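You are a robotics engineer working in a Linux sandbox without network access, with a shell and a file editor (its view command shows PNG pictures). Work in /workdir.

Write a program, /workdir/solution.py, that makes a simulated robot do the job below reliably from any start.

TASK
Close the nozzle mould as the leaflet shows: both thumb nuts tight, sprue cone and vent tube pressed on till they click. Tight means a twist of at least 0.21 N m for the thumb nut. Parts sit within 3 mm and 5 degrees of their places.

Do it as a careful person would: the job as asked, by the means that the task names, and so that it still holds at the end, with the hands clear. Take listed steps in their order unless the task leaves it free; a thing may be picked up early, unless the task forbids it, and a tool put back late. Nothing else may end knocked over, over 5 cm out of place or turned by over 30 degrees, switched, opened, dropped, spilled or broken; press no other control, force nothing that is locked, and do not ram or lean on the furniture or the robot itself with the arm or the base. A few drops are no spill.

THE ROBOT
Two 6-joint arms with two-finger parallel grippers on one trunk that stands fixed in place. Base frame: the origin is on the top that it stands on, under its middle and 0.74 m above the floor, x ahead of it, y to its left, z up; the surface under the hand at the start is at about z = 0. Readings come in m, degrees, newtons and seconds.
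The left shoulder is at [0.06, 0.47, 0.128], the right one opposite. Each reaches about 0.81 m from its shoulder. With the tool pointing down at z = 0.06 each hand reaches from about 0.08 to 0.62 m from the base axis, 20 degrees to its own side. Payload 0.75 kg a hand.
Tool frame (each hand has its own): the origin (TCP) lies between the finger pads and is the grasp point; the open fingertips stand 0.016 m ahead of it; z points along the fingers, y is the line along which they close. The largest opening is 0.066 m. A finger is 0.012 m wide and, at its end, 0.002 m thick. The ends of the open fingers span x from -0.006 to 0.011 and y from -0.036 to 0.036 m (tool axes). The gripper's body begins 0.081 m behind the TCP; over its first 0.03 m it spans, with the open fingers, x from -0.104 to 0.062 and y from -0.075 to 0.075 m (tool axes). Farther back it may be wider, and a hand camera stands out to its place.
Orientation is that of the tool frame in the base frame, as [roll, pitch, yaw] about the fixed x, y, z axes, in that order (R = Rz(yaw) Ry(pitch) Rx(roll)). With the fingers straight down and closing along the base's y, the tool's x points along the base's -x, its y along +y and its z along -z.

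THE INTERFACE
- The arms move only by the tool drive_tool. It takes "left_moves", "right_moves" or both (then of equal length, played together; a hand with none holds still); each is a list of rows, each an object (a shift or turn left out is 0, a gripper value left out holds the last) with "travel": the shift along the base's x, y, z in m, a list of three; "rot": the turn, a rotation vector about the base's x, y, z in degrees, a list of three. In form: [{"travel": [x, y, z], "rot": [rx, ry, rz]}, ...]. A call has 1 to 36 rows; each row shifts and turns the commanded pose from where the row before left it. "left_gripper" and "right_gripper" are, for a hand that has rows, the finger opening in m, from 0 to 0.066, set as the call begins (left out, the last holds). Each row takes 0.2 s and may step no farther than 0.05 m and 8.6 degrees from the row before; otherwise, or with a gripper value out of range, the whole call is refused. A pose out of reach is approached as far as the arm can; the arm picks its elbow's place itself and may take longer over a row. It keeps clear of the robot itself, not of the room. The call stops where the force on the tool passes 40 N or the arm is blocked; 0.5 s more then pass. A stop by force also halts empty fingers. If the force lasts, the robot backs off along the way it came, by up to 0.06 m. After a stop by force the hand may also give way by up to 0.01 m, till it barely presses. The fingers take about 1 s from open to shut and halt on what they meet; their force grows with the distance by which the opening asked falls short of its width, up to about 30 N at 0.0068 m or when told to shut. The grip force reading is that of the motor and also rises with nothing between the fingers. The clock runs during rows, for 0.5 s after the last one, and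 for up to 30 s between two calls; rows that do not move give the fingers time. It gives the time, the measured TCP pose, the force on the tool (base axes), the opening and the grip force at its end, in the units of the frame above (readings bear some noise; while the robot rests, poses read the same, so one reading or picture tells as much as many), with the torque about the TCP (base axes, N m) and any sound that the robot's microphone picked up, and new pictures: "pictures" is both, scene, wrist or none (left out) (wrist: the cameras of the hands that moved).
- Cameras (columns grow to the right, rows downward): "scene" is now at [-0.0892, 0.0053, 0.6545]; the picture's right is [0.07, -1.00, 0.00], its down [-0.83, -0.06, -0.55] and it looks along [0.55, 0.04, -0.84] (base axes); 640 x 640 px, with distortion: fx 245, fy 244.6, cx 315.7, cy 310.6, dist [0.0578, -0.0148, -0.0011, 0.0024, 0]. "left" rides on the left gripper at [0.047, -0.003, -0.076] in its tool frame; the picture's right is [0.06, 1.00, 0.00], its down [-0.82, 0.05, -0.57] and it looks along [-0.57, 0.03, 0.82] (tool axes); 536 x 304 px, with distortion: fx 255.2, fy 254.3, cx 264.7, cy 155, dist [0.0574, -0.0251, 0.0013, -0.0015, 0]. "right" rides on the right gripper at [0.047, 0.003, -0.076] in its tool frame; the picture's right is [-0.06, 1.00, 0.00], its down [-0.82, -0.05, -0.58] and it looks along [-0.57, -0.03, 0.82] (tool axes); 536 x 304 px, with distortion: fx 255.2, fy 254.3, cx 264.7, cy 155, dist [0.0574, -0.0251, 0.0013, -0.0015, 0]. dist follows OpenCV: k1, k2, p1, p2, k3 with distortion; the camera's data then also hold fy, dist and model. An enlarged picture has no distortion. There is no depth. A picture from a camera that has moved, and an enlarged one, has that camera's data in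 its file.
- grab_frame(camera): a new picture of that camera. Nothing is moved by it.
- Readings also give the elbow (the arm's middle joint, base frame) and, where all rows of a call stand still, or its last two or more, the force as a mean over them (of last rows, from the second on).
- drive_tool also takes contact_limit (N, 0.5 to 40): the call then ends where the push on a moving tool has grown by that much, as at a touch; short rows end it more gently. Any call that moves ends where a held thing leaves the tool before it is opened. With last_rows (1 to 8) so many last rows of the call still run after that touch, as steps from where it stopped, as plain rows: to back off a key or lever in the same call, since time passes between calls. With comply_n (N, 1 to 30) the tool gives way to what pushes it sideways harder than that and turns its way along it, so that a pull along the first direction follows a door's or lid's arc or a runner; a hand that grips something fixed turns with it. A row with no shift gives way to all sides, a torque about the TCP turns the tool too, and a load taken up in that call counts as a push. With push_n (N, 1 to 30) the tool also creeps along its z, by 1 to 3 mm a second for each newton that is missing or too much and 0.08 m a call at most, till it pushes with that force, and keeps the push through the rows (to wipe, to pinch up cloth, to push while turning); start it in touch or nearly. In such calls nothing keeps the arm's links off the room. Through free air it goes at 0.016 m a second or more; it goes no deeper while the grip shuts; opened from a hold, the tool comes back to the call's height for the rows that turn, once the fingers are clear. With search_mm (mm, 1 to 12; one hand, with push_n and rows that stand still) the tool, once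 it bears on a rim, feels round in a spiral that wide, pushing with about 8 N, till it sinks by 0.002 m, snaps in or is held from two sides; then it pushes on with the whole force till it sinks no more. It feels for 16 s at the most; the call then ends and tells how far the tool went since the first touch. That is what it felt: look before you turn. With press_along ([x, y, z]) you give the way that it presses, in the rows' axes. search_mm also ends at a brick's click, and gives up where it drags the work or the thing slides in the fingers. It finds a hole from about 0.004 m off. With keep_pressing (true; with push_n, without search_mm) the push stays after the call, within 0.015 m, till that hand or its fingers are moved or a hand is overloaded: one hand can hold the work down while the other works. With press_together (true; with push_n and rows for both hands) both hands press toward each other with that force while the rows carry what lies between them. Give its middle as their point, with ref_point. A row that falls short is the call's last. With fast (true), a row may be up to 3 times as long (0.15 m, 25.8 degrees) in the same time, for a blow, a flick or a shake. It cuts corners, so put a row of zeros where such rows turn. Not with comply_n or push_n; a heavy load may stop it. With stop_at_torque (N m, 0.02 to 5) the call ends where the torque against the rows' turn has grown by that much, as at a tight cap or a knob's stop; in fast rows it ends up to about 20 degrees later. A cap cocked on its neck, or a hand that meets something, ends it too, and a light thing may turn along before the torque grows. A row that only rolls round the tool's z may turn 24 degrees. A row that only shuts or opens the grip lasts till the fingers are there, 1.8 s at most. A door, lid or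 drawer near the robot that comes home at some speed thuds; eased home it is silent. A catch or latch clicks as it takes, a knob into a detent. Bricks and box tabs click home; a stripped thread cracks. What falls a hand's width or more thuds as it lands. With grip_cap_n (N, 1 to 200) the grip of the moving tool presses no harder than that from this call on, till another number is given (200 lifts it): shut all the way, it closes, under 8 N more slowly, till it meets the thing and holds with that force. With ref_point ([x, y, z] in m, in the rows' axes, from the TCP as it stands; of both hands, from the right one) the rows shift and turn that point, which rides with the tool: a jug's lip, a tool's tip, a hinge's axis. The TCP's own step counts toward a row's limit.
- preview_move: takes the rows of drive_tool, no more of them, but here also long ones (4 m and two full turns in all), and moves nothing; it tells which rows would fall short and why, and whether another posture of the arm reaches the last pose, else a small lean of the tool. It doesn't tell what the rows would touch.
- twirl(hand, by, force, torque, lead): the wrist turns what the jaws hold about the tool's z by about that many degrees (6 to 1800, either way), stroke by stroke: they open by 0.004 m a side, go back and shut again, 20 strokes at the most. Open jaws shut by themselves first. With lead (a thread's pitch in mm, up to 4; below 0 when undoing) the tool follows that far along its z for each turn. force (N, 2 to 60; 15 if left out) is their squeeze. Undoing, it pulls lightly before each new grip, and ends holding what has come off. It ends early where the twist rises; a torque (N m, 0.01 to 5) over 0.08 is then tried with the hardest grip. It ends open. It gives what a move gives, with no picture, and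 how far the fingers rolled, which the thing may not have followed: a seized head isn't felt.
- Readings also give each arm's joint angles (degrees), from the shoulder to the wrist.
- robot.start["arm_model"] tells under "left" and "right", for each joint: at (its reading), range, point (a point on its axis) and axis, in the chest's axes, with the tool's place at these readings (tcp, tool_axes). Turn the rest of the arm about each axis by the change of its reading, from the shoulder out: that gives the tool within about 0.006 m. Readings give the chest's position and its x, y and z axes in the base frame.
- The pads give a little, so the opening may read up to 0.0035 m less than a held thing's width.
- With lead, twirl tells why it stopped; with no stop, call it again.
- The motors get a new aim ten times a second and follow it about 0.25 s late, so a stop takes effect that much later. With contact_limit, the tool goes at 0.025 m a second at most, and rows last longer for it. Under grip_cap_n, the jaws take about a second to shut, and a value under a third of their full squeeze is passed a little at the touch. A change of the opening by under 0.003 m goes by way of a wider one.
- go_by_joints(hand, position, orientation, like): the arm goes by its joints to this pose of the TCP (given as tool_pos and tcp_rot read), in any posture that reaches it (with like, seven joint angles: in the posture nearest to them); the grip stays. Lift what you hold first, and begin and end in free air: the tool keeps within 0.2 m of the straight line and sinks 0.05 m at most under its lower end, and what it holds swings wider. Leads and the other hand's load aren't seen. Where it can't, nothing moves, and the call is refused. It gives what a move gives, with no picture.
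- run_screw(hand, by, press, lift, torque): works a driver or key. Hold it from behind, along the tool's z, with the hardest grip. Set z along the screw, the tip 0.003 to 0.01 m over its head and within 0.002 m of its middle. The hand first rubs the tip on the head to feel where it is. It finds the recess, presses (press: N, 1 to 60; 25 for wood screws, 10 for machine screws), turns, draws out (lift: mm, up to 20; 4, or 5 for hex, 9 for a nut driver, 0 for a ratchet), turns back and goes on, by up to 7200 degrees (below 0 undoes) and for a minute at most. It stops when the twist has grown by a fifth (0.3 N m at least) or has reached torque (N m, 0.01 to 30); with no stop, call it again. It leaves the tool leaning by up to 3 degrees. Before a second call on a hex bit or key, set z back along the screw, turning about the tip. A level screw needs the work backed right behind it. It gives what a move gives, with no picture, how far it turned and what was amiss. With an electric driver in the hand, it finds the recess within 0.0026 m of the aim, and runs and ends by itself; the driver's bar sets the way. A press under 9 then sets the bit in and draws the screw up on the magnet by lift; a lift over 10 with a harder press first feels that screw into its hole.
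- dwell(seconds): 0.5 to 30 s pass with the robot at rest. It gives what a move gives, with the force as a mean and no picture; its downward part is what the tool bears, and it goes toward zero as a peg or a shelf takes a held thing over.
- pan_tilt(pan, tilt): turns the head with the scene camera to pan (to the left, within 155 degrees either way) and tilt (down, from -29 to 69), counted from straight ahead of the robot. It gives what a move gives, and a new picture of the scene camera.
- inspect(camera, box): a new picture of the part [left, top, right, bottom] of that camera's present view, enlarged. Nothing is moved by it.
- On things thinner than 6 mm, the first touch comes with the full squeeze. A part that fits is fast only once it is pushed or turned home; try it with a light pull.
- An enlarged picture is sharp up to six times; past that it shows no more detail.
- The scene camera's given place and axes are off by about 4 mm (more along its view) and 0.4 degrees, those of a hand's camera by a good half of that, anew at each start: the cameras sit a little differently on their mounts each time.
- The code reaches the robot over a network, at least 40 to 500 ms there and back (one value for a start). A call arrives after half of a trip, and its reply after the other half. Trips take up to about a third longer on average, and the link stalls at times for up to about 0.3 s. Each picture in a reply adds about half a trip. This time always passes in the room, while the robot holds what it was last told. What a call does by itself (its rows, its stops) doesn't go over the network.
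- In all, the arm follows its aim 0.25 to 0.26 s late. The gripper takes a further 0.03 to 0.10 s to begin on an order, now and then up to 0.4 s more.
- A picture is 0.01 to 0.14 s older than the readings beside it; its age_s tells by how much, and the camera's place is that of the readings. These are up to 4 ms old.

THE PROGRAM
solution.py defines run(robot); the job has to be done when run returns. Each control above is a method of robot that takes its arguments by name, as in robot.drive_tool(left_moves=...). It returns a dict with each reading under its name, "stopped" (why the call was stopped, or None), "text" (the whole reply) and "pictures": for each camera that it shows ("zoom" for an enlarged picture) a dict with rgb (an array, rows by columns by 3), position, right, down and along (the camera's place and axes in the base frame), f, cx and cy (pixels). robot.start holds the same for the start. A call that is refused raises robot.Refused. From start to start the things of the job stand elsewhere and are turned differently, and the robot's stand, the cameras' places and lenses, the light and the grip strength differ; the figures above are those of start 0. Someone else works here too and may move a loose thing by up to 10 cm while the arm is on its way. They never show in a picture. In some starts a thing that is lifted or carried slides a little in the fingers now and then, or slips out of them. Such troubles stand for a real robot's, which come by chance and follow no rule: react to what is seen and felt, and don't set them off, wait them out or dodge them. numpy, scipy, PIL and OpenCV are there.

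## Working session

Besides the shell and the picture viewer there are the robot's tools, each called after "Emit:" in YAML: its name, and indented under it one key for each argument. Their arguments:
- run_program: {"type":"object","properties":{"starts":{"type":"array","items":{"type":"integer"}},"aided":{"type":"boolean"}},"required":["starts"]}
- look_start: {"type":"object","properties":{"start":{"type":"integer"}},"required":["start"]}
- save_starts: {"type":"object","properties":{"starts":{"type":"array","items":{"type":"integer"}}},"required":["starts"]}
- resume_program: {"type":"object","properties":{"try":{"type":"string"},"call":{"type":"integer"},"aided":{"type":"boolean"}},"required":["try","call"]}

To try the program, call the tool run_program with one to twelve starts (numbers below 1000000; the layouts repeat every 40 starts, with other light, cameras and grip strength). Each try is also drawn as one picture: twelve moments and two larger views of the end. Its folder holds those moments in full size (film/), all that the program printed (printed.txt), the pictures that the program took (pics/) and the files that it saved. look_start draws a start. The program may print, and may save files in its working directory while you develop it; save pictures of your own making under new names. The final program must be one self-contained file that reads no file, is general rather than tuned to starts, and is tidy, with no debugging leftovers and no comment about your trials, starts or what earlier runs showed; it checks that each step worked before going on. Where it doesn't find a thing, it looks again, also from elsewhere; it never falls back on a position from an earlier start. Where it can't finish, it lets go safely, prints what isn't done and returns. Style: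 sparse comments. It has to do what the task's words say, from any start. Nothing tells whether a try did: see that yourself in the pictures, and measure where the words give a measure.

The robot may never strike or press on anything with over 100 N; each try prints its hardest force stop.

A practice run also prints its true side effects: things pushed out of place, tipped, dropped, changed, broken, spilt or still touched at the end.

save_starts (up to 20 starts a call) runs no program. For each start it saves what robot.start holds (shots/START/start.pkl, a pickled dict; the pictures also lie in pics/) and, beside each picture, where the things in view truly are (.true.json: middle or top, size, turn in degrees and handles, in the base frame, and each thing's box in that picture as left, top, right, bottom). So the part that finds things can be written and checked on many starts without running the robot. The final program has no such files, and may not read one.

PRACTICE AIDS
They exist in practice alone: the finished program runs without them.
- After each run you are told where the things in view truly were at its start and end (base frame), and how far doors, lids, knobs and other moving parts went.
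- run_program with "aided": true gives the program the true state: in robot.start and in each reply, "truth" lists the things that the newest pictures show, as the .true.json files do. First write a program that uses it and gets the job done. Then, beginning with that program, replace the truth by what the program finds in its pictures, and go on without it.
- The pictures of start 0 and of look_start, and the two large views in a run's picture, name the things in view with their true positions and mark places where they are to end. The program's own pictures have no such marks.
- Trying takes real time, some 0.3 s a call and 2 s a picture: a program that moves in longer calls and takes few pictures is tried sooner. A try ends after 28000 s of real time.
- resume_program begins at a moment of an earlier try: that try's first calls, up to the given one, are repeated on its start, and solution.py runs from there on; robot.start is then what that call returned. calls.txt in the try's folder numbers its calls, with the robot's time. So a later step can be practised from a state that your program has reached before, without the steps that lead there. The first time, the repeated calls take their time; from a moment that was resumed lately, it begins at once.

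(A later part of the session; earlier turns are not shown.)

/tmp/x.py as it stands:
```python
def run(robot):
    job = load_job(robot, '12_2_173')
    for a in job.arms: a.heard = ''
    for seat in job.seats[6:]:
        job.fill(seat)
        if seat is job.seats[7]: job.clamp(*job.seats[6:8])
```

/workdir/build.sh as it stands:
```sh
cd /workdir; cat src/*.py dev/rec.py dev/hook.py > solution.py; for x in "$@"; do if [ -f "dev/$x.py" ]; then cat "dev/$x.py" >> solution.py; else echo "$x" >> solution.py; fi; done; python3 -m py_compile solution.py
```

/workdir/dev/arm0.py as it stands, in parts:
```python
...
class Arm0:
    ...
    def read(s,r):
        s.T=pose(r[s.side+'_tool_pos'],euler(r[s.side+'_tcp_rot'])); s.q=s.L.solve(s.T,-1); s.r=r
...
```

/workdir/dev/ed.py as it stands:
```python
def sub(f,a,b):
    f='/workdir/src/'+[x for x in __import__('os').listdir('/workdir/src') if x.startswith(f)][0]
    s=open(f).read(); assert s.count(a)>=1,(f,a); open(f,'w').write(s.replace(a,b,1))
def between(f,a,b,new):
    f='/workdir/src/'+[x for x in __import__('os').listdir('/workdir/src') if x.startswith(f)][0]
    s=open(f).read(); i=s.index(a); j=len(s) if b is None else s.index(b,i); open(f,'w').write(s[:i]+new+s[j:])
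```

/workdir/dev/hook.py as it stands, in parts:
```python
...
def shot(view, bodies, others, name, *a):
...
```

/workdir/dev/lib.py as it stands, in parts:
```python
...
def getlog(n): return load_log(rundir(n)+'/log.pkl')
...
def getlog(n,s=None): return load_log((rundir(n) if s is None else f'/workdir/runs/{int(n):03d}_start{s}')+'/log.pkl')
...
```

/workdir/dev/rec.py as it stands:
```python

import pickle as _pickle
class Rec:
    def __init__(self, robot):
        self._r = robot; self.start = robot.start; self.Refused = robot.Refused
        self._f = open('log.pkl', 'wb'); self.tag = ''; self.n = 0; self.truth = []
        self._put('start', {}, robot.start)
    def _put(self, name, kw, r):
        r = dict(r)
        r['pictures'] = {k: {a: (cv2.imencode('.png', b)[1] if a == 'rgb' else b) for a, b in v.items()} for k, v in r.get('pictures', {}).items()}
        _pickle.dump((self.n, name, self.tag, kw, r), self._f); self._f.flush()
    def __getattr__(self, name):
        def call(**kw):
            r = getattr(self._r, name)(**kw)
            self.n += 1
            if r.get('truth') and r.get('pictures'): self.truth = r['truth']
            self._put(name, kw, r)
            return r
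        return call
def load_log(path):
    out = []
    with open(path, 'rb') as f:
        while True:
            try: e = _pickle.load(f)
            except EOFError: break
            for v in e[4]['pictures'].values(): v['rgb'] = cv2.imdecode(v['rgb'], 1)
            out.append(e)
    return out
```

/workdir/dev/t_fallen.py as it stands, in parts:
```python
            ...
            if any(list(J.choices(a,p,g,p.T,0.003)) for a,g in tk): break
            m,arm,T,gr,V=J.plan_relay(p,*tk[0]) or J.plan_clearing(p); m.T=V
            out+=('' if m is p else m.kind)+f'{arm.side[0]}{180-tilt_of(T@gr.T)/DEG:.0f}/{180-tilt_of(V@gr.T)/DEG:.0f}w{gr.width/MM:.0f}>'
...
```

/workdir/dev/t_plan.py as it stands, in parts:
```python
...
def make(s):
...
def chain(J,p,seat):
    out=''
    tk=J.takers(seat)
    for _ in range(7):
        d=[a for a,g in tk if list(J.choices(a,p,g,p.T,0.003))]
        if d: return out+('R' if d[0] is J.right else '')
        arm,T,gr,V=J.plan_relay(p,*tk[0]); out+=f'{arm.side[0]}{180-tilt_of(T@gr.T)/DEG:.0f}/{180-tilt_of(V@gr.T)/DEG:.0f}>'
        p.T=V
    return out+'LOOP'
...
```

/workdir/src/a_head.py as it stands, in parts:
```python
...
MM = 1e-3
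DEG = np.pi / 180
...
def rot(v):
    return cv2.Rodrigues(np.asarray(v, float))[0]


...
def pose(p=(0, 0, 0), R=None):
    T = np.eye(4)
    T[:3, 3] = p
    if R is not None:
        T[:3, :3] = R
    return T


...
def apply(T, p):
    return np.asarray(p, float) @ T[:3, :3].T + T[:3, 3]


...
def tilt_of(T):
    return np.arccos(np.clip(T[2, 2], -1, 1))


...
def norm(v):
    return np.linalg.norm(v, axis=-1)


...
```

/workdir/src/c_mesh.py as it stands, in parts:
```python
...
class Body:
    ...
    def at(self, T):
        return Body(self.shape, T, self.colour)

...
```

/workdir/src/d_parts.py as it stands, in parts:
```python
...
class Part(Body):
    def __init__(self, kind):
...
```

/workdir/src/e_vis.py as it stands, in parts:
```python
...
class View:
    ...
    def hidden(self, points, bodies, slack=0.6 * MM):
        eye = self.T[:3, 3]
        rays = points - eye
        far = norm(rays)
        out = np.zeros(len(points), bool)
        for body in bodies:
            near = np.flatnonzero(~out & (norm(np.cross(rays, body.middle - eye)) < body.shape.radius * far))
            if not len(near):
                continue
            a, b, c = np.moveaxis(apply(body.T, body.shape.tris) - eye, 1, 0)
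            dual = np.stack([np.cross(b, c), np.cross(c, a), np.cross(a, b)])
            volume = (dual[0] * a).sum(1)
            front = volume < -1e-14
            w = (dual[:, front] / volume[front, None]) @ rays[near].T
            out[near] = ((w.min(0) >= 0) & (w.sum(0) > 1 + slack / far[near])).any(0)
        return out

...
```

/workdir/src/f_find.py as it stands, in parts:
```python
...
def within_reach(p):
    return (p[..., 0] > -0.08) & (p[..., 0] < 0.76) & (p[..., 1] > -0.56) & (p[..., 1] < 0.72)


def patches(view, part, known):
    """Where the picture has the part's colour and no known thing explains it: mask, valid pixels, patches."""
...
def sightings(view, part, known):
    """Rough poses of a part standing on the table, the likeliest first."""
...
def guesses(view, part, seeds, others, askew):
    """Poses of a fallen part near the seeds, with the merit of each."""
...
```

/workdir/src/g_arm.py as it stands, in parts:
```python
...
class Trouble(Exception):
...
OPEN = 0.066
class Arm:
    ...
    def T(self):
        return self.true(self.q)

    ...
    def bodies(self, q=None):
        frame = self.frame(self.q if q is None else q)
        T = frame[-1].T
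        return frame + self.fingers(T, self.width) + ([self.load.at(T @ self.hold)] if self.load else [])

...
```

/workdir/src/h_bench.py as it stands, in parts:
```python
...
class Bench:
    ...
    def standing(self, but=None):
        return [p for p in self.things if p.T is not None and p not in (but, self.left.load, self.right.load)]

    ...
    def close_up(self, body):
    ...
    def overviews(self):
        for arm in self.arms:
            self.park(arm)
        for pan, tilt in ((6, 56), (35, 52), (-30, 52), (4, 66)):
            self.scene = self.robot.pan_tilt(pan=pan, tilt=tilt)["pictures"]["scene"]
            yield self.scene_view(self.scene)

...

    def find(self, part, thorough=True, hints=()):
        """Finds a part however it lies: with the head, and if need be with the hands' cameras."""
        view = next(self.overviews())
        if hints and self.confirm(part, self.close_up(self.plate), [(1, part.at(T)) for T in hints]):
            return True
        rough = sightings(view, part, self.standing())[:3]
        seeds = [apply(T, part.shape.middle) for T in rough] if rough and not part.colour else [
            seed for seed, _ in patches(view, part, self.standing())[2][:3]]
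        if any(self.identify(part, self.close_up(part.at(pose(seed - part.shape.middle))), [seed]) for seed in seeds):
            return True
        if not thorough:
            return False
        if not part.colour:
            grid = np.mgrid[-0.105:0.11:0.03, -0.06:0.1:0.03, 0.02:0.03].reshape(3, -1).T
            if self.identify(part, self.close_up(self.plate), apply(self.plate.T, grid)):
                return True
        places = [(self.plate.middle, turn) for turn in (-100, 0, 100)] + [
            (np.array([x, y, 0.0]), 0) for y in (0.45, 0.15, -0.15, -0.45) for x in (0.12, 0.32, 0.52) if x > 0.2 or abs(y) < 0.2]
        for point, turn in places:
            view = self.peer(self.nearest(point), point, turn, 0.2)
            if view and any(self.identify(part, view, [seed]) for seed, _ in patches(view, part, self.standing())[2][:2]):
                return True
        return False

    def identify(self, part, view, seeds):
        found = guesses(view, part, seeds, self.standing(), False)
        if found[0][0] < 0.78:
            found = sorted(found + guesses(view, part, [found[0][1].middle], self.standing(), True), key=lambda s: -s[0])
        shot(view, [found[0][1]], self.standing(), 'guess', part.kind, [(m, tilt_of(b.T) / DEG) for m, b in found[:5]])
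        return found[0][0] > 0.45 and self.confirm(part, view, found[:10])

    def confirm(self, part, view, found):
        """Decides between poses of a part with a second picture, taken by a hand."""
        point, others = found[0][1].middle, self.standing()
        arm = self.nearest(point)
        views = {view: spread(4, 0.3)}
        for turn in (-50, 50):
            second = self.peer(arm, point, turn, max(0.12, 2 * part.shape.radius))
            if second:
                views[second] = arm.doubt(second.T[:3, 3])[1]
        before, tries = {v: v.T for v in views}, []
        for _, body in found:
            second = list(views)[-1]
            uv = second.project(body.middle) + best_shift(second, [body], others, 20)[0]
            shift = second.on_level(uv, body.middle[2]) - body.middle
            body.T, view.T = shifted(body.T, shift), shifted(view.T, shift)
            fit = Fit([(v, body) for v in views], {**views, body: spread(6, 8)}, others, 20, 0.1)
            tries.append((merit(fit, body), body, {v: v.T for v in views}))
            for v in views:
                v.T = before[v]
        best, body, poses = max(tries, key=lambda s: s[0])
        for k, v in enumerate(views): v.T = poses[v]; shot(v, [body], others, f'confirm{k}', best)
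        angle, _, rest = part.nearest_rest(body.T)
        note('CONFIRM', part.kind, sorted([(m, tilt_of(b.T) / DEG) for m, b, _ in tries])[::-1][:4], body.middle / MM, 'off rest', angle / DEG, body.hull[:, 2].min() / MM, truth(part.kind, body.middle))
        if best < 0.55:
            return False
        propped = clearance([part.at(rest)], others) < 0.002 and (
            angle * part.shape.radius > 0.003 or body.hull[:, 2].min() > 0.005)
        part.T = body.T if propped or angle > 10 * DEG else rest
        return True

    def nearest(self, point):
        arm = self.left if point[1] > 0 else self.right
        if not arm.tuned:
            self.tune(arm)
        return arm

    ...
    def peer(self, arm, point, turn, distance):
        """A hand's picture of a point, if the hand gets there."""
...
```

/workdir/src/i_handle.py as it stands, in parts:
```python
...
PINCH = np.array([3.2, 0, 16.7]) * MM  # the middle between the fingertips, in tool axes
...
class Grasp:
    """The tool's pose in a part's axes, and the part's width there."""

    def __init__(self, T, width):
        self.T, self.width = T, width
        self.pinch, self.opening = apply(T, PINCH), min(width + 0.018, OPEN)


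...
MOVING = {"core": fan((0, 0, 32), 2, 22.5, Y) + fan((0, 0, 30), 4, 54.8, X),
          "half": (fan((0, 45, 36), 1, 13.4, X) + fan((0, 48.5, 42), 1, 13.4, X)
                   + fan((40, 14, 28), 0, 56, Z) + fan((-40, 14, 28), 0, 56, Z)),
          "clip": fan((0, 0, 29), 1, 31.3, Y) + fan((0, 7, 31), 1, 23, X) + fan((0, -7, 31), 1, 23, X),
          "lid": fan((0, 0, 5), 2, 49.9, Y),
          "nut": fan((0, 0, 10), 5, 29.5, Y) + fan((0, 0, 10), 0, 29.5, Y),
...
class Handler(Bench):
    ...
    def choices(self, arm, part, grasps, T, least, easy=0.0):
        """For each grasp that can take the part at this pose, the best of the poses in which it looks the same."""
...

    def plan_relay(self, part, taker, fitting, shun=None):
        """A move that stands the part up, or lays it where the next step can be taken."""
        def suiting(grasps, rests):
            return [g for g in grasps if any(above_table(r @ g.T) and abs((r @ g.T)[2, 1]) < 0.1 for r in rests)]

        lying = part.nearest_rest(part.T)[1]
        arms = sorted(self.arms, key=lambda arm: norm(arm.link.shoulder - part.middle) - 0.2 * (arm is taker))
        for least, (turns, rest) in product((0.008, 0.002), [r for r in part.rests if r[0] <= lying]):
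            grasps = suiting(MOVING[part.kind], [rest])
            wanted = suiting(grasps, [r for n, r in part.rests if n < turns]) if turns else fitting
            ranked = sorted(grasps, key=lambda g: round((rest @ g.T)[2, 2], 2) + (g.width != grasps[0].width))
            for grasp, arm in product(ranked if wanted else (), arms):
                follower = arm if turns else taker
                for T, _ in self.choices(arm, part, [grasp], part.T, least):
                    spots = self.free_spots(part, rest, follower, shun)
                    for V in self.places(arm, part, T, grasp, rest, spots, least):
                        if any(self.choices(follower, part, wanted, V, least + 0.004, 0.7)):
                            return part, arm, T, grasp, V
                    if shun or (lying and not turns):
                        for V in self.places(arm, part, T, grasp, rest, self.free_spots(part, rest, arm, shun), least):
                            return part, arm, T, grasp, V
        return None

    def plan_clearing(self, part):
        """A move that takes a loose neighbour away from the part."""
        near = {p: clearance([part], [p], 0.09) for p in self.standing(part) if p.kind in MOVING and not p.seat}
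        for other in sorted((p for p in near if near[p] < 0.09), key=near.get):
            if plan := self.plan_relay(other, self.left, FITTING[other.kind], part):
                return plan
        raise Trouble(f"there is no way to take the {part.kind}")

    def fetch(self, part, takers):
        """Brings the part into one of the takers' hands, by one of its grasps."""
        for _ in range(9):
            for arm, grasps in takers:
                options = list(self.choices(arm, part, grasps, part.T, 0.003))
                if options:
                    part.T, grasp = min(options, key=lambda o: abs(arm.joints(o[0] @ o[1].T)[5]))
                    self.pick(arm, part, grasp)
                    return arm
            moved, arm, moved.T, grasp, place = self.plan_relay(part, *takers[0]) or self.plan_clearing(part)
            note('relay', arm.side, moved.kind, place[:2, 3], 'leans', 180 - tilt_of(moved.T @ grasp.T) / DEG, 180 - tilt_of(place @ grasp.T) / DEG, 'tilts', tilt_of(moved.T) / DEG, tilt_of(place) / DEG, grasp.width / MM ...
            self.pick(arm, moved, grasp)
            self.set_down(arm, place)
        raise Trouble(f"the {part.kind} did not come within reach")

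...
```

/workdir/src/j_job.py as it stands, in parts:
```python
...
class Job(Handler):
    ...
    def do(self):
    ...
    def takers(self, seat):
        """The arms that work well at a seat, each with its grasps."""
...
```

Emit:
run_program:
  starts: [9,11,13,17,19,20,21,22,23,24,25,31]
  aided: true

```text
start 9: the program ran to its end; ended at 1491 s after 573 calls; force stops 0; side effects: none; picture: runs/020_start9/film.png
truly, at the start (base frame, m): oval core middle [0.438, 0.14, 0.025], turned 93.0 degrees; mould half middle [0.283, 0.433, 0.028], turned -88.0 degrees; flange clip middle [0.426, -0.303, 0.022], turned 25.0 degrees; mould half middle [0.151, 0.156, 0.028], turned -110.0 degrees; flange clip middle [0.4, -0.115, 0.022], turned 60.0 degrees; mould lid middle [0.444, 0.402, 0.01], turned -66.0 degrees; thumb nut middle [0.482, -0.007, 0.008], turned -133.0 degrees; thumb nut middle [0.269, -0.159, 0.008], turned 32.0 degrees; sprue cone middle [0.31, -0.09, 0.019], turned 130.0 degrees; vent tube middle [0.481, 0.177, 0.02], turned -62.0 degrees; mould base plate middle [0.33, 0.15, 0.048], turned -90.0 degrees; leaflet middle [0.651, 0.138, 0.133], turned -90.0 degrees
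truly, at the end (base frame, m): mould half middle [0.301, 0.15, 0.042], turned 89.0 degrees; flange clip middle [0.328, 0.09, 0.036], turned -90.0 degrees; mould half middle [0.356, 0.15, 0.042], turned -91.0 degrees; flange clip middle [0.33, 0.21, 0.036], turned 89.0 degrees; mould lid middle [0.328, 0.151, 0.08], turned -90.0 degrees; thumb nut middle [0.329, 0.229, 0.088], turned -98.0 degrees; thumb nut middle [0.328, 0.072, 0.088], turned -15.0 degrees; sprue cone middle [0.328, 0.171, 0.099], turned -146.0 degrees; vent tube middle [0.328, 0.125, 0.1], turned 41.0 degrees; spoke cross middle [0.39, -0.895, 0.006], turned -45.0 degrees
will drop half nut lid
far half: dropped on purpose
lid: dropped on purpose
right nut: dropped on purpose
left nut: the nut is not where it was

start 11: the program ran to its end; ended at 853 s after 322 calls; force stops 0; side effects: none; picture: runs/020_start11/film.png
truly, at the start (base frame, m): oval core middle [0.178, -0.222, 0.025], turned 22.0 degrees; mould half middle [0.313, 0.389, 0.028], turned -88.0 degrees; flange clip middle [0.2, -0.001, 0.022], turned 168.0 degrees; mould half middle [0.163, 0.259, 0.028], turned -53.0 degrees; flange clip middle [0.45, 0.07, 0.022], turned -180.0 degrees; mould lid middle [0.396, 0.376, 0.01], turned -95.0 degrees; thumb nut middle [0.269, -0.172, 0.008], turned 106.0 degrees; thumb nut middle [0.467, -0.155, 0.008], turned -164.0 degrees; sprue cone middle [0.378, -0.085, 0.019], turned 16.0 degrees; vent tube middle [0.322, -0.234, 0.02], turned 16.0 degrees; mould base plate middle [0.33, 0.15, 0.048], turned -90.0 degrees; leaflet middle [0.648, 0.239, 0.133], turned -91.0 degrees
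truly, at the end (base frame, m): oval core middle [0.33, 0.15, 0.039], turned -90.0 degrees; mould half middle [0.303, 0.15, 0.042], turned 90.0 degrees; flange clip middle [0.331, 0.089, 0.036], turned -90.0 degrees; mould half middle [0.357, 0.149, 0.042], turned -90.0 degrees; flange clip middle [0.331, 0.209, 0.036], turned 90.0 degrees; mould lid middle [0.403, 0.204, 0.021], turned -61.0 degrees; thumb nut middle [0.269, -0.172, 0.008], turned 106.0 degrees; thumb nut middle [0.467, -0.155, 0.008], turned -164.0 degrees; sprue cone middle [0.378, -0.085, 0.019], turned 16.0 degrees; vent tube middle [0.322, -0.234, 0.02], turned 16.0 degrees; spoke cross middle [0.39, -0.895, 0.006], turned -45.0 degrees
will drop lid core cone
core: dropped on purpose
lid: dropped on purpose
lid: there is no way to take the lid
lid: there is no way to take the lid
lid: there is no way to take the lid
lid: there is no way to take the lid
lid: there is no way to take the lid
lid: there is no way to take the lid
lid: there is no way to take the lid
Stopped: lid failed. Not done: lid, right nut, left nut, sprue cone, vent tube, tightening.

start 13: the program ran to its end; ended at 1493 s after 583 calls; force stops 0; side effects: none; picture: runs/020_start13/film.png
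truly, at the start (base frame, m): oval core middle [0.223, 0.085, 0.025], turned -30.0 degrees; mould half middle [0.16, 0.208, 0.028], turned 32.0 degrees; flange clip middle [0.286, -0.194, 0.022], turned 26.0 degrees; mould half middle [0.337, 0.303, 0.028], turned 103.0 degrees; flange clip middle [0.255, -0.059, 0.022], turned -1.0 degrees; mould lid middle [0.5, 0.323, 0.01], turned -107.0 degrees; thumb nut middle [0.454, 0.102, 0.008], turned 85.0 degrees; thumb nut middle [0.326, -0.081, 0.008], turned -127.0 degrees; sprue cone middle [0.434, -0.021, 0.019], turned 34.0 degrees; vent tube middle [0.38, -0.331, 0.02], turned 74.0 degrees; mould base plate middle [0.33, 0.1, 0.048], turned -90.0 degrees; leaflet middle [0.601, -0.006, 0.133], turned -92.0 degrees
truly, at the end (base frame, m): mould half middle [0.356, 0.101, 0.042], turned -89.0 degrees; flange clip middle [0.328, 0.04, 0.036], turned -89.0 degrees; mould half middle [0.302, 0.101, 0.042], turned 91.0 degrees; flange clip middle [0.327, 0.161, 0.036], turned 91.0 degrees; mould lid middle [0.329, 0.1, 0.08], turned -89.0 degrees; thumb nut middle [0.329, 0.179, 0.088], turned 68.0 degrees; thumb nut middle [0.33, 0.022, 0.088], turned -104.0 degrees; sprue cone middle [0.329, 0.12, 0.099], turned 113.0 degrees; vent tube middle [0.329, 0.074, 0.1], turned -165.0 degrees; spoke cross middle [0.39, -0.945, 0.006], turned -45.0 degrees
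will drop core cone lid
core: dropped on purpose
lid: dropped on purpose
right nut: the nut slipped out
sprue cone: dropped on purpose

start 17: the program ran to its end; ended at 1593 s after 625 calls; force stops 0; side effects: none; picture: runs/020_start17/film.png
truly, at the start (base frame, m): oval core middle [0.334, -0.077, 0.025], turned -161.0 degrees; mould half middle [0.195, 0.253, 0.028], turned -84.0 degrees; flange clip middle [0.512, 0.12, 0.022], turned 167.0 degrees; mould half middle [0.294, 0.46, 0.028], turned -87.0 degrees; flange clip middle [0.308, -0.215, 0.022], turned 144.0 degrees; mould lid middle [0.481, 0.347, 0.01], turned 77.0 degrees; thumb nut middle [0.425, -0.158, 0.008], turned 94.0 degrees; thumb nut middle [0.496, -0.048, 0.008], turned -175.0 degrees; sprue cone middle [0.219, -0.054, 0.019], turned 4.0 degrees; vent tube middle [0.473, 0.043, 0.02], turned -144.0 degrees; mould base plate middle [0.33, 0.15, 0.048], turned -90.0 degrees; leaflet middle [0.649, 0.15, 0.133], turned -90.0 degrees
truly, at the end (base frame, m): mould half middle [0.355, 0.151, 0.042], turned -90.0 degrees; flange clip middle [0.328, 0.212, 0.036], turned 91.0 degrees; mould half middle [0.301, 0.151, 0.042], turned 90.0 degrees; flange clip middle [0.328, 0.09, 0.036], turned -89.0 degrees; mould lid middle [0.328, 0.15, 0.08], turned -89.0 degrees; thumb nut middle [0.329, 0.072, 0.088], turned -50.0 degrees; thumb nut middle [0.328, 0.229, 0.088], turned 169.0 degrees; sprue cone middle [0.328, 0.17, 0.099], turned 77.0 degrees; vent tube middle [0.329, 0.124, 0.1], turned 41.0 degrees; spoke cross middle [0.39, -0.895, 0.006], turned -45.0 degrees
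will drop nut tube lid
lid: the left arm was stopped on its way: stopped in row 11 (left hand): the held thing left the tool; the commanded pose is now the measured one
lid: the left arm was stopped on its way: stopped in row 9 (left hand): the held thing left the tool; the commanded pose is now the measured one
right nut: dropped on purpose
vent tube: dropped on purpose

start 19: the program ran to its end; ended at 1690 s after 579 calls; force stops 0; side effects: none; picture: runs/020_start19/film.png
truly, at the start (base frame, m): oval core middle [0.126, 0.055, 0.025], turned 12.0 degrees; mould half middle [0.176, 0.184, 0.028], turned 81.0 degrees; flange clip middle [0.195, -0.209, 0.022], turned 146.0 degrees; mould half middle [0.213, 0.357, 0.028], turned 10.0 degrees; flange clip middle [0.131, -0.154, 0.022], turned -43.0 degrees; mould lid middle [0.449, 0.281, 0.01], turned -103.0 degrees; thumb nut middle [0.482, 0.012, 0.008], turned -15.0 degrees; thumb nut middle [0.156, -0.067, 0.008], turned -47.0 degrees; sprue cone middle [0.317, -0.132, 0.019], turned 7.0 degrees; vent tube middle [0.323, -0.273, 0.02], turned 126.0 degrees; mould base plate middle [0.33, 0.05, 0.048], turned -90.0 degrees; leaflet middle [0.66, 0.071, 0.133], turned -92.0 degrees
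truly, at the end (base frame, m): mould half middle [0.357, 0.05, 0.042], turned -90.0 degrees; flange clip middle [0.331, -0.01, 0.036], turned -90.0 degrees; mould half middle [0.303, 0.05, 0.042], turned 90.0 degrees; flange clip middle [0.33, 0.111, 0.036], turned 90.0 degrees; mould lid middle [0.33, 0.049, 0.08], turned -90.0 degrees; thumb nut middle [0.33, 0.128, 0.088], turned -44.0 degrees; thumb nut middle [0.33, -0.029, 0.088], turned 60.0 degrees; sprue cone middle [0.33, 0.069, 0.099], turned 129.0 degrees; vent tube middle [0.33, 0.023, 0.1], turned -138.0 degrees; casting resin can middle [0.69, 0.6, 0.061], turned -70.0 degrees
core: the core is not where it was
will drop clip nut lid
right clip: dropped on purpose
lid: dropped on purpose
right nut: dropped on purpose

start 20: the program ran to its end; ended at 1569 s after 554 calls; force stops 0; side effects: none; picture: runs/020_start20/film.png
truly, at the start (base frame, m): oval core middle [0.151, -0.031, 0.025], turned -52.0 degrees; mould half middle [0.199, 0.223, 0.028], turned 98.0 degrees; flange clip middle [0.127, -0.125, 0.022], turned -38.0 degrees; mould half middle [0.269, 0.394, 0.028], turned 61.0 degrees; flange clip middle [0.436, 0.04, 0.022], turned 103.0 degrees; mould lid middle [0.478, 0.405, 0.01], turned -85.0 degrees; thumb nut middle [0.328, -0.061, 0.008], turned -20.0 degrees; thumb nut middle [0.32, -0.193, 0.008], turned -112.0 degrees; sprue cone middle [0.113, -0.202, 0.019], turned 40.0 degrees; vent tube middle [0.411, -0.036, 0.02], turned -142.0 degrees; mould base plate middle [0.33, 0.15, 0.048], turned -90.0 degrees; leaflet middle [0.647, 0.136, 0.133], turned -86.0 degrees
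truly, at the end (base frame, m): mould half middle [0.357, 0.15, 0.042], turned -90.0 degrees; flange clip middle [0.33, 0.089, 0.036], turned -90.0 degrees; mould half middle [0.302, 0.15, 0.042], turned 90.0 degrees; flange clip middle [0.33, 0.211, 0.036], turned 90.0 degrees; mould lid middle [0.329, 0.15, 0.08], turned -90.0 degrees; thumb nut middle [0.33, 0.228, 0.088], turned 62.0 degrees; thumb nut middle [0.33, 0.071, 0.088], turned -91.0 degrees; sprue cone middle [0.329, 0.17, 0.099], turned 113.0 degrees; vent tube middle [0.329, 0.124, 0.1], turned 8.0 degrees; spoke cross middle [0.39, -0.895, 0.006], turned -45.0 degrees
will drop clip tube lid
right clip: dropped on purpose
lid: dropped on purpose
vent tube: dropped on purpose

start 21: the program ran to its end; ended at 1412 s after 563 calls; force stops 0; side effects: none; picture: runs/020_start21/film.png
truly, at the start (base frame, m): oval core middle [0.403, -0.111, 0.025], turned 137.0 degrees; mould half middle [0.433, 0.518, 0.028], turned -16.0 degrees; flange clip middle [0.345, -0.022, 0.022], turned -81.0 degrees; mould half middle [0.319, 0.355, 0.028], turned 71.0 degrees; flange clip middle [0.472, -0.046, 0.022], turned 86.0 degrees; mould lid middle [0.469, 0.162, 0.01], turned 86.0 degrees; thumb nut middle [0.175, -0.235, 0.008], turned -166.0 degrees; thumb nut middle [0.26, -0.066, 0.008], turned -32.0 degrees; sprue cone middle [0.195, -0.03, 0.019], turned 103.0 degrees; vent tube middle [0.29, 0.004, 0.02], turned 14.0 degrees; mould base plate middle [0.33, 0.15, 0.048], turned -90.0 degrees; leaflet middle [0.654, 0.159, 0.133], turned -87.0 degrees
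truly, at the end (base frame, m): mould half middle [0.3, 0.151, 0.042], turned 88.0 degrees; flange clip middle [0.329, 0.211, 0.036], turned 89.0 degrees; mould half middle [0.355, 0.15, 0.042], turned -92.0 degrees; flange clip middle [0.326, 0.089, 0.036], turned -91.0 degrees; mould lid middle [0.327, 0.151, 0.08], turned -92.0 degrees; thumb nut middle [0.325, 0.072, 0.088], turned 165.0 degrees; thumb nut middle [0.33, 0.229, 0.088], turned -36.0 degrees; sprue cone middle [0.327, 0.171, 0.099], turned 79.0 degrees; vent tube middle [0.326, 0.125, 0.1], turned 151.0 degrees; spoke cross middle [0.39, -0.895, 0.006], turned -45.0 degrees; casting resin can middle [0.69, 0.7, 0.061], turned -70.0 degrees
core: the core slipped out
will drop tube cone half
right nut: the nut is not where it was
sprue cone: dropped on purpose
vent tube: dropped on purpose

start 22: the program ran to its end; ended at 1602 s after 612 calls; force stops 0; side effects: none; picture: runs/020_start22/film.png
truly, at the start (base frame, m): oval core middle [0.118, 0.051, 0.025], turned -140.0 degrees; mould half middle [0.121, 0.316, 0.028], turned 12.0 degrees; flange clip middle [0.391, -0.21, 0.022], turned 168.0 degrees; mould half middle [0.175, 0.186, 0.028], turned -67.0 degrees; flange clip middle [0.358, -0.27, 0.022], turned -163.0 degrees; mould lid middle [0.475, 0.217, 0.01], turned 86.0 degrees; thumb nut middle [0.451, -0.019, 0.008], turned 17.0 degrees; thumb nut middle [0.386, -0.16, 0.008], turned -99.0 degrees; sprue cone middle [0.227, -0.063, 0.019], turned -108.0 degrees; vent tube middle [0.182, -0.301, 0.02], turned -42.0 degrees; mould base plate middle [0.33, 0.05, 0.048], turned -90.0 degrees; leaflet middle [0.645, 0.06, 0.133], turned -90.0 degrees
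truly, at the end (base frame, m): mould half middle [0.303, 0.05, 0.042], turned 90.0 degrees; flange clip middle [0.33, 0.111, 0.036], turned 90.0 degrees; mould half middle [0.357, 0.05, 0.042], turned -90.0 degrees; flange clip middle [0.331, -0.009, 0.036], turned -90.0 degrees; mould lid middle [0.331, 0.049, 0.08], turned -90.0 degrees; thumb nut middle [0.33, 0.128, 0.088], turned -3.0 degrees; thumb nut middle [0.33, -0.029, 0.088], turned -160.0 degrees; sprue cone middle [0.331, 0.069, 0.099], turned -179.0 degrees; vent tube middle [0.331, 0.023, 0.1], turned 88.0 degrees; casting resin can middle [0.69, 0.6, 0.061], turned -70.0 degrees
will drop core nut cone
core: dropped on purpose
right nut: dropped on purpose
sprue cone: dropped on purpose

start 23: the program ran to its end; ended at 1528 s after 597 calls; force stops 0; side effects: none; picture: runs/020_start23/film.png
truly, at the start (base frame, m): oval core middle [0.243, -0.213, 0.025], turned 74.0 degrees; mould half middle [0.123, 0.318, 0.028], turned -51.0 degrees; flange clip middle [0.107, -0.233, 0.022], turned -133.0 degrees; mould half middle [0.29, 0.39, 0.028], turned 74.0 degrees; flange clip middle [0.13, 0.16, 0.022], turned -163.0 degrees; mould lid middle [0.402, 0.389, 0.01], turned -86.0 degrees; thumb nut middle [0.465, -0.217, 0.008], turned -26.0 degrees; thumb nut middle [0.233, -0.002, 0.008], turned 162.0 degrees; sprue cone middle [0.418, 0.133, 0.019], turned 41.0 degrees; vent tube middle [0.418, -0.107, 0.02], turned -165.0 degrees; mould base plate middle [0.28, 0.15, 0.048], turned -90.0 degrees; leaflet middle [0.611, 0.115, 0.133], turned -88.0 degrees
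truly, at the end (base frame, m): oval core middle [0.279, 0.151, 0.039], turned 89.0 degrees; mould half middle [0.306, 0.15, 0.042], turned -90.0 degrees; flange clip middle [0.279, 0.088, 0.036], turned -91.0 degrees; mould half middle [0.252, 0.151, 0.042], turned 90.0 degrees; flange clip middle [0.28, 0.211, 0.036], turned 90.0 degrees; mould lid middle [0.279, 0.15, 0.08], turned -91.0 degrees; thumb nut middle [0.278, 0.072, 0.088], turned 19.0 degrees; thumb nut middle [0.28, 0.229, 0.088], turned -153.0 degrees; sprue cone middle [0.297, 0.152, 0.099], turned 83.0 degrees; vent tube middle [0.418, -0.107, 0.02], turned -165.0 degrees; spoke cross middle [0.34, -0.895, 0.006], turned -45.0 degrees; casting resin can middle [0.64, 0.7, 0.061], turned -70.0 degrees
will drop half cone lid
near half: dropped on purpose
lid: dropped on purpose
sprue cone: dropped on purpose
sprue cone: there is no way to take the cone
sprue cone: there is no way to take the cone
sprue cone: there is no way to take the cone
sprue cone: there is no way to take the cone
sprue cone: there is no way to take the cone
sprue cone: there is no way to take the cone
sprue cone: there is no way to take the cone
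Stopped: sprue cone failed. Not done: sprue cone, vent tube.

start 24: the program ran to its end; ended at 1752 s after 651 calls; force stops 0; side effects: none; picture: runs/020_start24/film.png
truly, at the start (base frame, m): oval core middle [0.272, -0.008, 0.025], turned -4.0 degrees; mould half middle [0.317, 0.408, 0.028], turned -84.0 degrees; flange clip middle [0.459, -0.126, 0.022], turned -97.0 degrees; mould half middle [0.159, 0.234, 0.028], turned 172.0 degrees; flange clip middle [0.531, -0.239, 0.022], turned 160.0 degrees; mould lid middle [0.459, 0.331, 0.01], turned -86.0 degrees; thumb nut middle [0.274, -0.25, 0.008], turned 162.0 degrees; thumb nut middle [0.51, 0.179, 0.008], turned 171.0 degrees; sprue cone middle [0.103, 0.079, 0.019], turned 64.0 degrees; vent tube middle [0.49, -0.167, 0.02], turned 173.0 degrees; mould base plate middle [0.33, 0.15, 0.048], turned -90.0 degrees; leaflet middle [0.655, 0.152, 0.133], turned -89.0 degrees
truly, at the end (base frame, m): mould half middle [0.3, 0.152, 0.042], turned 88.0 degrees; flange clip middle [0.329, 0.21, 0.036], turned 89.0 degrees; mould half middle [0.354, 0.15, 0.042], turned -92.0 degrees; flange clip middle [0.324, 0.09, 0.036], turned -91.0 degrees; mould lid middle [0.326, 0.151, 0.08], turned -91.0 degrees; thumb nut middle [0.325, 0.072, 0.088], turned -161.0 degrees; thumb nut middle [0.329, 0.229, 0.088], turned -33.0 degrees; sprue cone middle [0.326, 0.171, 0.099], turned 179.0 degrees; vent tube middle [0.325, 0.125, 0.1], turned 128.0 degrees; spoke cross middle [0.39, -0.895, 0.006], turned -45.0 degrees
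will drop half tube cone
far half: dropped on purpose
far half: the half does not lie where it was put
right clip: the clip is not where it was
right nut: the right arm was stopped on its way: stopped in row 9 (right hand): the held thing left the tool; the commanded pose is now the measured one
sprue cone: dropped on purpose
vent tube: dropped on purpose

start 25: the program ran to its end; ended at 1509 s after 576 calls; force stops 0; side effects: none; picture: runs/020_start25/film.png
truly, at the start (base frame, m): oval core middle [0.295, -0.345, 0.025], turned 74.0 degrees; mould half middle [0.234, 0.32, 0.028], turned -145.0 degrees; flange clip middle [0.42, -0.256, 0.022], turned 43.0 degrees; mould half middle [0.134, 0.114, 0.028], turned 121.0 degrees; flange clip middle [0.282, -0.125, 0.022], turned -149.0 degrees; mould lid middle [0.419, 0.296, 0.01], turned -109.0 degrees; thumb nut middle [0.252, -0.273, 0.008], turned -79.0 degrees; thumb nut middle [0.415, -0.145, 0.008], turned 128.0 degrees; sprue cone middle [0.556, -0.296, 0.019], turned -136.0 degrees; vent tube middle [0.332, -0.138, 0.02], turned 114.0 degrees; casting resin can middle [0.69, 0.6, 0.061], turned -70.0 degrees
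truly, at the end (base frame, m): mould half middle [0.304, 0.05, 0.042], turned 90.0 degrees; flange clip middle [0.331, -0.009, 0.036], turned -90.0 degrees; mould half middle [0.358, 0.051, 0.042], turned -90.0 degrees; flange clip middle [0.331, 0.11, 0.036], turned 90.0 degrees; mould lid middle [0.329, 0.05, 0.08], turned -90.0 degrees; thumb nut middle [0.33, -0.028, 0.088], turned -158.0 degrees; thumb nut middle [0.33, 0.129, 0.088], turned -45.0 degrees; sprue cone middle [0.329, 0.07, 0.099], turned -23.0 degrees; vent tube middle [0.329, 0.024, 0.1], turned -51.0 degrees; casting resin can middle [0.69, 0.6, 0.061], turned -70.0 degrees
will drop clip cone nut
left clip: dropped on purpose
left nut: dropped on purpose
sprue cone: dropped on purpose

start 31: the program ran to its end; ended at 1460 s after 485 calls; force stops 0; side effects: none; picture: runs/020_start31/film.png
truly, at the start (base frame, m): oval core middle [0.408, -0.076, 0.025], turned 16.0 degrees; mould half middle [0.082, 0.113, 0.028], turned 27.0 degrees; flange clip middle [0.304, -0.177, 0.022], turned -124.0 degrees; mould half middle [0.174, 0.332, 0.028], turned -39.0 degrees; flange clip middle [0.202, -0.247, 0.022], turned 122.0 degrees; mould lid middle [0.398, 0.248, 0.01], turned -91.0 degrees; thumb nut middle [0.28, -0.051, 0.008], turned 15.0 degrees; thumb nut middle [0.263, -0.282, 0.008], turned -109.0 degrees; sprue cone middle [0.158, -0.163, 0.019], turned 42.0 degrees; vent tube middle [0.211, -0.081, 0.02], turned 80.0 degrees; mould base plate middle [0.28, 0.15, 0.048], turned -90.0 degrees; leaflet middle [0.559, 0.238, 0.133], turned -85.0 degrees
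truly, at the end (base frame, m): oval core middle [0.279, 0.15, 0.039], turned 90.0 degrees; mould half middle [0.306, 0.149, 0.042], turned -91.0 degrees; flange clip middle [0.28, 0.211, 0.036], turned 89.0 degrees; mould half middle [0.252, 0.151, 0.042], turned 89.0 degrees; flange clip middle [0.279, 0.09, 0.036], turned -90.0 degrees; mould lid middle [0.279, 0.15, 0.08], turned -91.0 degrees; thumb nut middle [0.333, 0.17, 0.022], turned 173.0 degrees; thumb nut middle [0.279, 0.072, 0.088], turned 105.0 degrees; sprue cone middle [0.158, -0.163, 0.019], turned 42.0 degrees; vent tube middle [0.211, -0.081, 0.02], turned 80.0 degrees; spoke cross middle [0.34, -0.895, 0.006], turned -45.0 degrees; casting resin can middle [0.64, 0.7, 0.061], turned -70.0 degrees
will drop cone clip nut
right clip: the clip slipped out
right clip: the left arm was stopped on its way: stopped in row 9 (left hand): the held thing left the tool; the commanded pose is now the measured one
right clip: dropped on purpose
left nut: dropped on purpose
left nut: there is no way to take the nut
left nut: there is no way to take the nut
left nut: there is no way to take the nut
left nut: there is no way to take the nut
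left nut: there is no way to take the nut
left nut: there is no way to take the nut
left nut: there is no way to take the nut
Stopped: left nut failed. Not done: left nut, sprue cone, vent tube, tightening.
```

```bash
cd /workdir; cp -r src old/src_020; for s in 11 23 31; do grep "CONFIRM" runs/020_start$s/notes.txt | tail -1 | cut -c1-200; done; cat > /tmp/t.py <<'EOF'
exec(open('/workdir/dev/lib.py').read())
import re
for s in (21,24,17):
    log=getlog(20,s); last=None
    notes={}
    for l in open(f'/workdir/runs/020_start{s}/notes.txt'):
        n=int(l.split()[0])
        if '  ' not in l[:8]: notes[n]=l.strip()[:150]
    for e in log:
        if not e[4]['pictures']: continue
        for t in e[4].get('truth',[]):
            if t['name'] in ('mould base plate',) or (t['name']=='mould lid' and abs(t['centre'][2]-0.08)<0.0012):
                v=np.r_[np.array(t['centre'][:2])/MM,t['yaw']]
                if last is None or np.abs(v-last).max()>1.1:
                    k=max([n for n in notes if n<=e[0]] or [0])
                    print(s,e[0],t['name'][6:],v,notes.get(k,'')[:110]); last=v
EOF
python3 /tmp/t.py
```

```text
311 CONFIRM lid [[1.0 9.4] [0.97 170.7] [0.97 170.7] [0.95 170.7]] [405.8 206.6 20.8] off rest 9.4 0.13 [TRUE [-2.8 -2.6 0.16] 9]
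589 CONFIRM cone [[0.66 86.7] [0.66 86.7] [0.64 93.1] [0.60 93.2]] [-9.6 23.3 20.5] off rest 3.3 -0.00 [TRUE [306.6 128.7 78.5] 0]
476 CONFIRM nut [[0.80 6.4] [0.80 6.0] [0.79 4.9] [0.79 5.9]] [331.2 169.8 22.1] off rest 6.4 13.3 [TRUE [1.8 0.16 -0.11] 5]
21 0 base plate [330. 150. -90.] 
21 281 lid [328. 151. -91.] 281 centre [-1.4 -0.19 -0.06 -0.38 -0.06 -0.41]
24 0 base plate [330. 150. -90.] 
24 276 lid [458. 330. -85.] 275 gripped 49.5 49.9 32.6
24 276 base plate [330. 150. -90.] 275 gripped 49.5 49.9 32.6
24 358 lid [328. 150. -91.] 358 centre [-2.1 0.04 -1.7 0.13 -0.07 -0.60]
24 396 lid [326. 151. -92.] 396 centre [-0.81 -0.96 -0.48 -0.29 0.03 0.85]
17 0 base plate [330. 150. -90.] 
17 409 lid [328. 150. -89.] 409 centre [-0.85 -0.16 -2.7 -0.00 0.15 1.0]
```

```bash
cd /workdir && python3 - <<'EOF'
exec(open('dev/ed.py').read())
between('h_','''    def find(''','''    def confirm(''','''    def find(self, part, thorough=True, hints=()):
        """Finds a part however it lies."""
        best = 0.55, None
        for found in self.search(part, thorough, hints):
            best = max(best, found, key=lambda s: s[0])
            if best[0] > 0.72:
                break
        part.T = best[1]
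        return part.T is not None

    def search(self, part, thorough, hints):
        """Poses of a part with their merits: as the head sees them, then as the hands' cameras do."""
        view = next(self.overviews())
        if hints:
            yield self.confirm(part, self.close_up(self.plate), [part.at(T) for T in hints])
        rough = [] if part.colour else sightings(view, part, self.standing())[:2]
        seeds = [apply(T, part.shape.middle) for T in rough]
        seeds += [s for s, _ in patches(view, part, self.standing())[2][:3] if all(norm(s - r) > 0.015 for r in seeds)]
        for seed in seeds:
            yield self.identify(part, self.close_up(part.at(pose(seed - part.shape.middle))), [seed])
        if not thorough:
            return
        if not part.colour:
            grid = np.mgrid[-0.105:0.11:0.03, -0.06:0.1:0.03, 0.02:0.03].reshape(3, -1).T
            yield self.identify(part, self.close_up(self.plate), apply(self.plate.T, grid))
        places = [(self.plate.middle, turn) for turn in (-100, 0, 100)]
        places += [(np.array([x, y, 0.0]), 0) for y in (0.45, 0.15, -0.15, -0.45) for x in (0.12, 0.32, 0.52)
                   if x > 0.2 or abs(y) < 0.2]
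        for point, turn in places:
            if view := self.peer(self.nearest(point), point, turn, 0.2):
                for seed, _ in patches(view, part, self.standing())[2][:2]:
                    yield self.identify(part, view, [seed])

    def identify(self, part, view, seeds):
        found = guesses(view, part, seeds, self.standing(), False)
        if found[0][0] < 0.78:
            found += guesses(view, part, [found[0][1].middle], self.standing(), True)
            found.sort(key=lambda s: -s[0])
        shot(view, [found[0][1]], self.standing(), 'guess', part.kind, [(m, tilt_of(b.T) / DEG) for m, b in found[:5]])
        return self.confirm(part, view, [body for _, body in found[:10]]) if found[0][0] > 0.45 else (0, None)

''')
sub('h_','''    def confirm(self, part, view, found):''','''    def confirm(self, part, view, bodies):''')
sub('h_','point, others = found[0][1].middle, self.standing()','point, others = bodies[0].middle, self.standing()')
sub('h_','''        for _, body in found:
            second''','''        for body in bodies:
            second''')
sub('h_','''        if best < 0.55:
            return False
''','')
sub('h_','''        part.T = body.T if propped or angle > 10 * DEG else rest
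        return True
''','''        return best, body.T if propped or angle > 10 * DEG else rest
''')
sub('f_','''    return (p[..., 0] > -0.08) & (p[..., 0] < 0.76) & (p[..., 1] > -0.56) & (p[..., 1] < 0.72)''',
'''    x, y = p[..., 0], p[..., 1]
    return (x > -0.08) & (x < 0.76) & (y > -0.56) & (y < 0.72) & (np.hypot(x, y) > 0.068)''')
sub('i_','''    def __init__(self, T, width):
        self.T, self.width = T, width
        self.pinch, self.opening = apply(T, PINCH), min(width + 0.018, OPEN)''','''    def __init__(self, T, width, spare=0.018):
        self.T, self.width = T, width
        self.pinch, self.opening = apply(T, PINCH), min(width + spare, OPEN)''')
sub('i_','''        for least, (turns, rest) in product((0.008, 0.002), [r for r in part.rests if r[0] <= lying]):
            grasps = suiting(MOVING[part.kind], [rest])''','''        margins = [(-0.001, 0.008)] if tight else [(0.008, 0.018), (0.002, 0.018)]
        for (least, spare), (turns, rest) in product(margins, [r for r in part.rests if r[0] <= lying]):
            grasps = [Grasp(g.T, g.width, spare) for g in suiting(MOVING[part.kind], [rest])]''')
sub('i_','def plan_relay(self, part, taker, fitting, shun=None):','def plan_relay(self, part, taker, fitting, shun=None, tight=False):')
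sub('i_','''                return plan
        raise Trouble(f"there is no way to take the {part.kind}")
''','''                return plan
        return None
''')
sub('i_','''            moved, arm, moved.T, grasp, place = self.plan_relay(part, *takers[0]) or self.plan_clearing(part)
''','''            plan = (self.plan_relay(part, *takers[0]) or self.plan_clearing(part)
                    or self.plan_relay(part, *takers[0], tight=True))
            if not plan:
                raise Trouble(f"there is no way to take the {part.kind}")
            moved, arm, moved.T, grasp, place = plan
''')
sub('i_','if any(self.choices(follower, part, wanted, V, least + 0.004, 0.7)):','if any(self.choices(follower, part, wanted, V, max(least + 0.004, 0.006), 0.7)):')
EOF
sed -i 's/or J.plan_clearing(p); m.T=V/or J.plan_clearing(p) or J.plan_relay(p,*tk[0],tight=True) or exec("raise Trouble()"); m.T=V/' dev/t_fallen.py; sed -i 's/arm,T,gr,V=J.plan_relay(p,\*tk\[0\]);/_,arm,T,gr,V=J.plan_relay(p,*tk[0]) or exec("raise Trouble()");/' dev/t_plan.py
cat > /tmp/t.py <<'EOF'
import sys; sys.path.insert(0,'/workdir/dev')
exec(open('/workdir/dev/t_plan.py').read())
def case(s,k,T):
    J=make(s)
    for seat in J.seats[:k+1]:
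        p=min((p for p in J.things if p.kind==seat.kind and not p.seat),key=lambda p:p.T[1,3])
        if seat is not J.seats[k]: p.T=seat.T; p.seat=seat
    p.T=T@pose(-p.shape.middle); tk=J.takers(seat)
    for tight in (False,True):
        r=J.plan_relay(p,*tk[0],tight=tight)
        print(s,tight,r and (r[1].side,180-tilt_of(r[2]@r[3].T)/DEG,(r[2]@r[3].T)[:3,1]))
case(31,7,pose((0.334,0.17,0.022),rot(Y*5*DEG)))
case(11,5,pose((0.403,0.204,0.021),rot(Z*-61*DEG)@rot(Y*-9*DEG)))
EOF
python3 /tmp/t.py
```

```text
31 False ('left', np.float64(22.233649178438668), array([-0.59,  0.81,  0.05]))
31 True ('left', np.float64(10.464671288138959), array([-0.59,  0.81,  0.05]))
11 False None
11 True None
```

```bash
cd /workdir && sh build.sh
```

```text
(no output)
```

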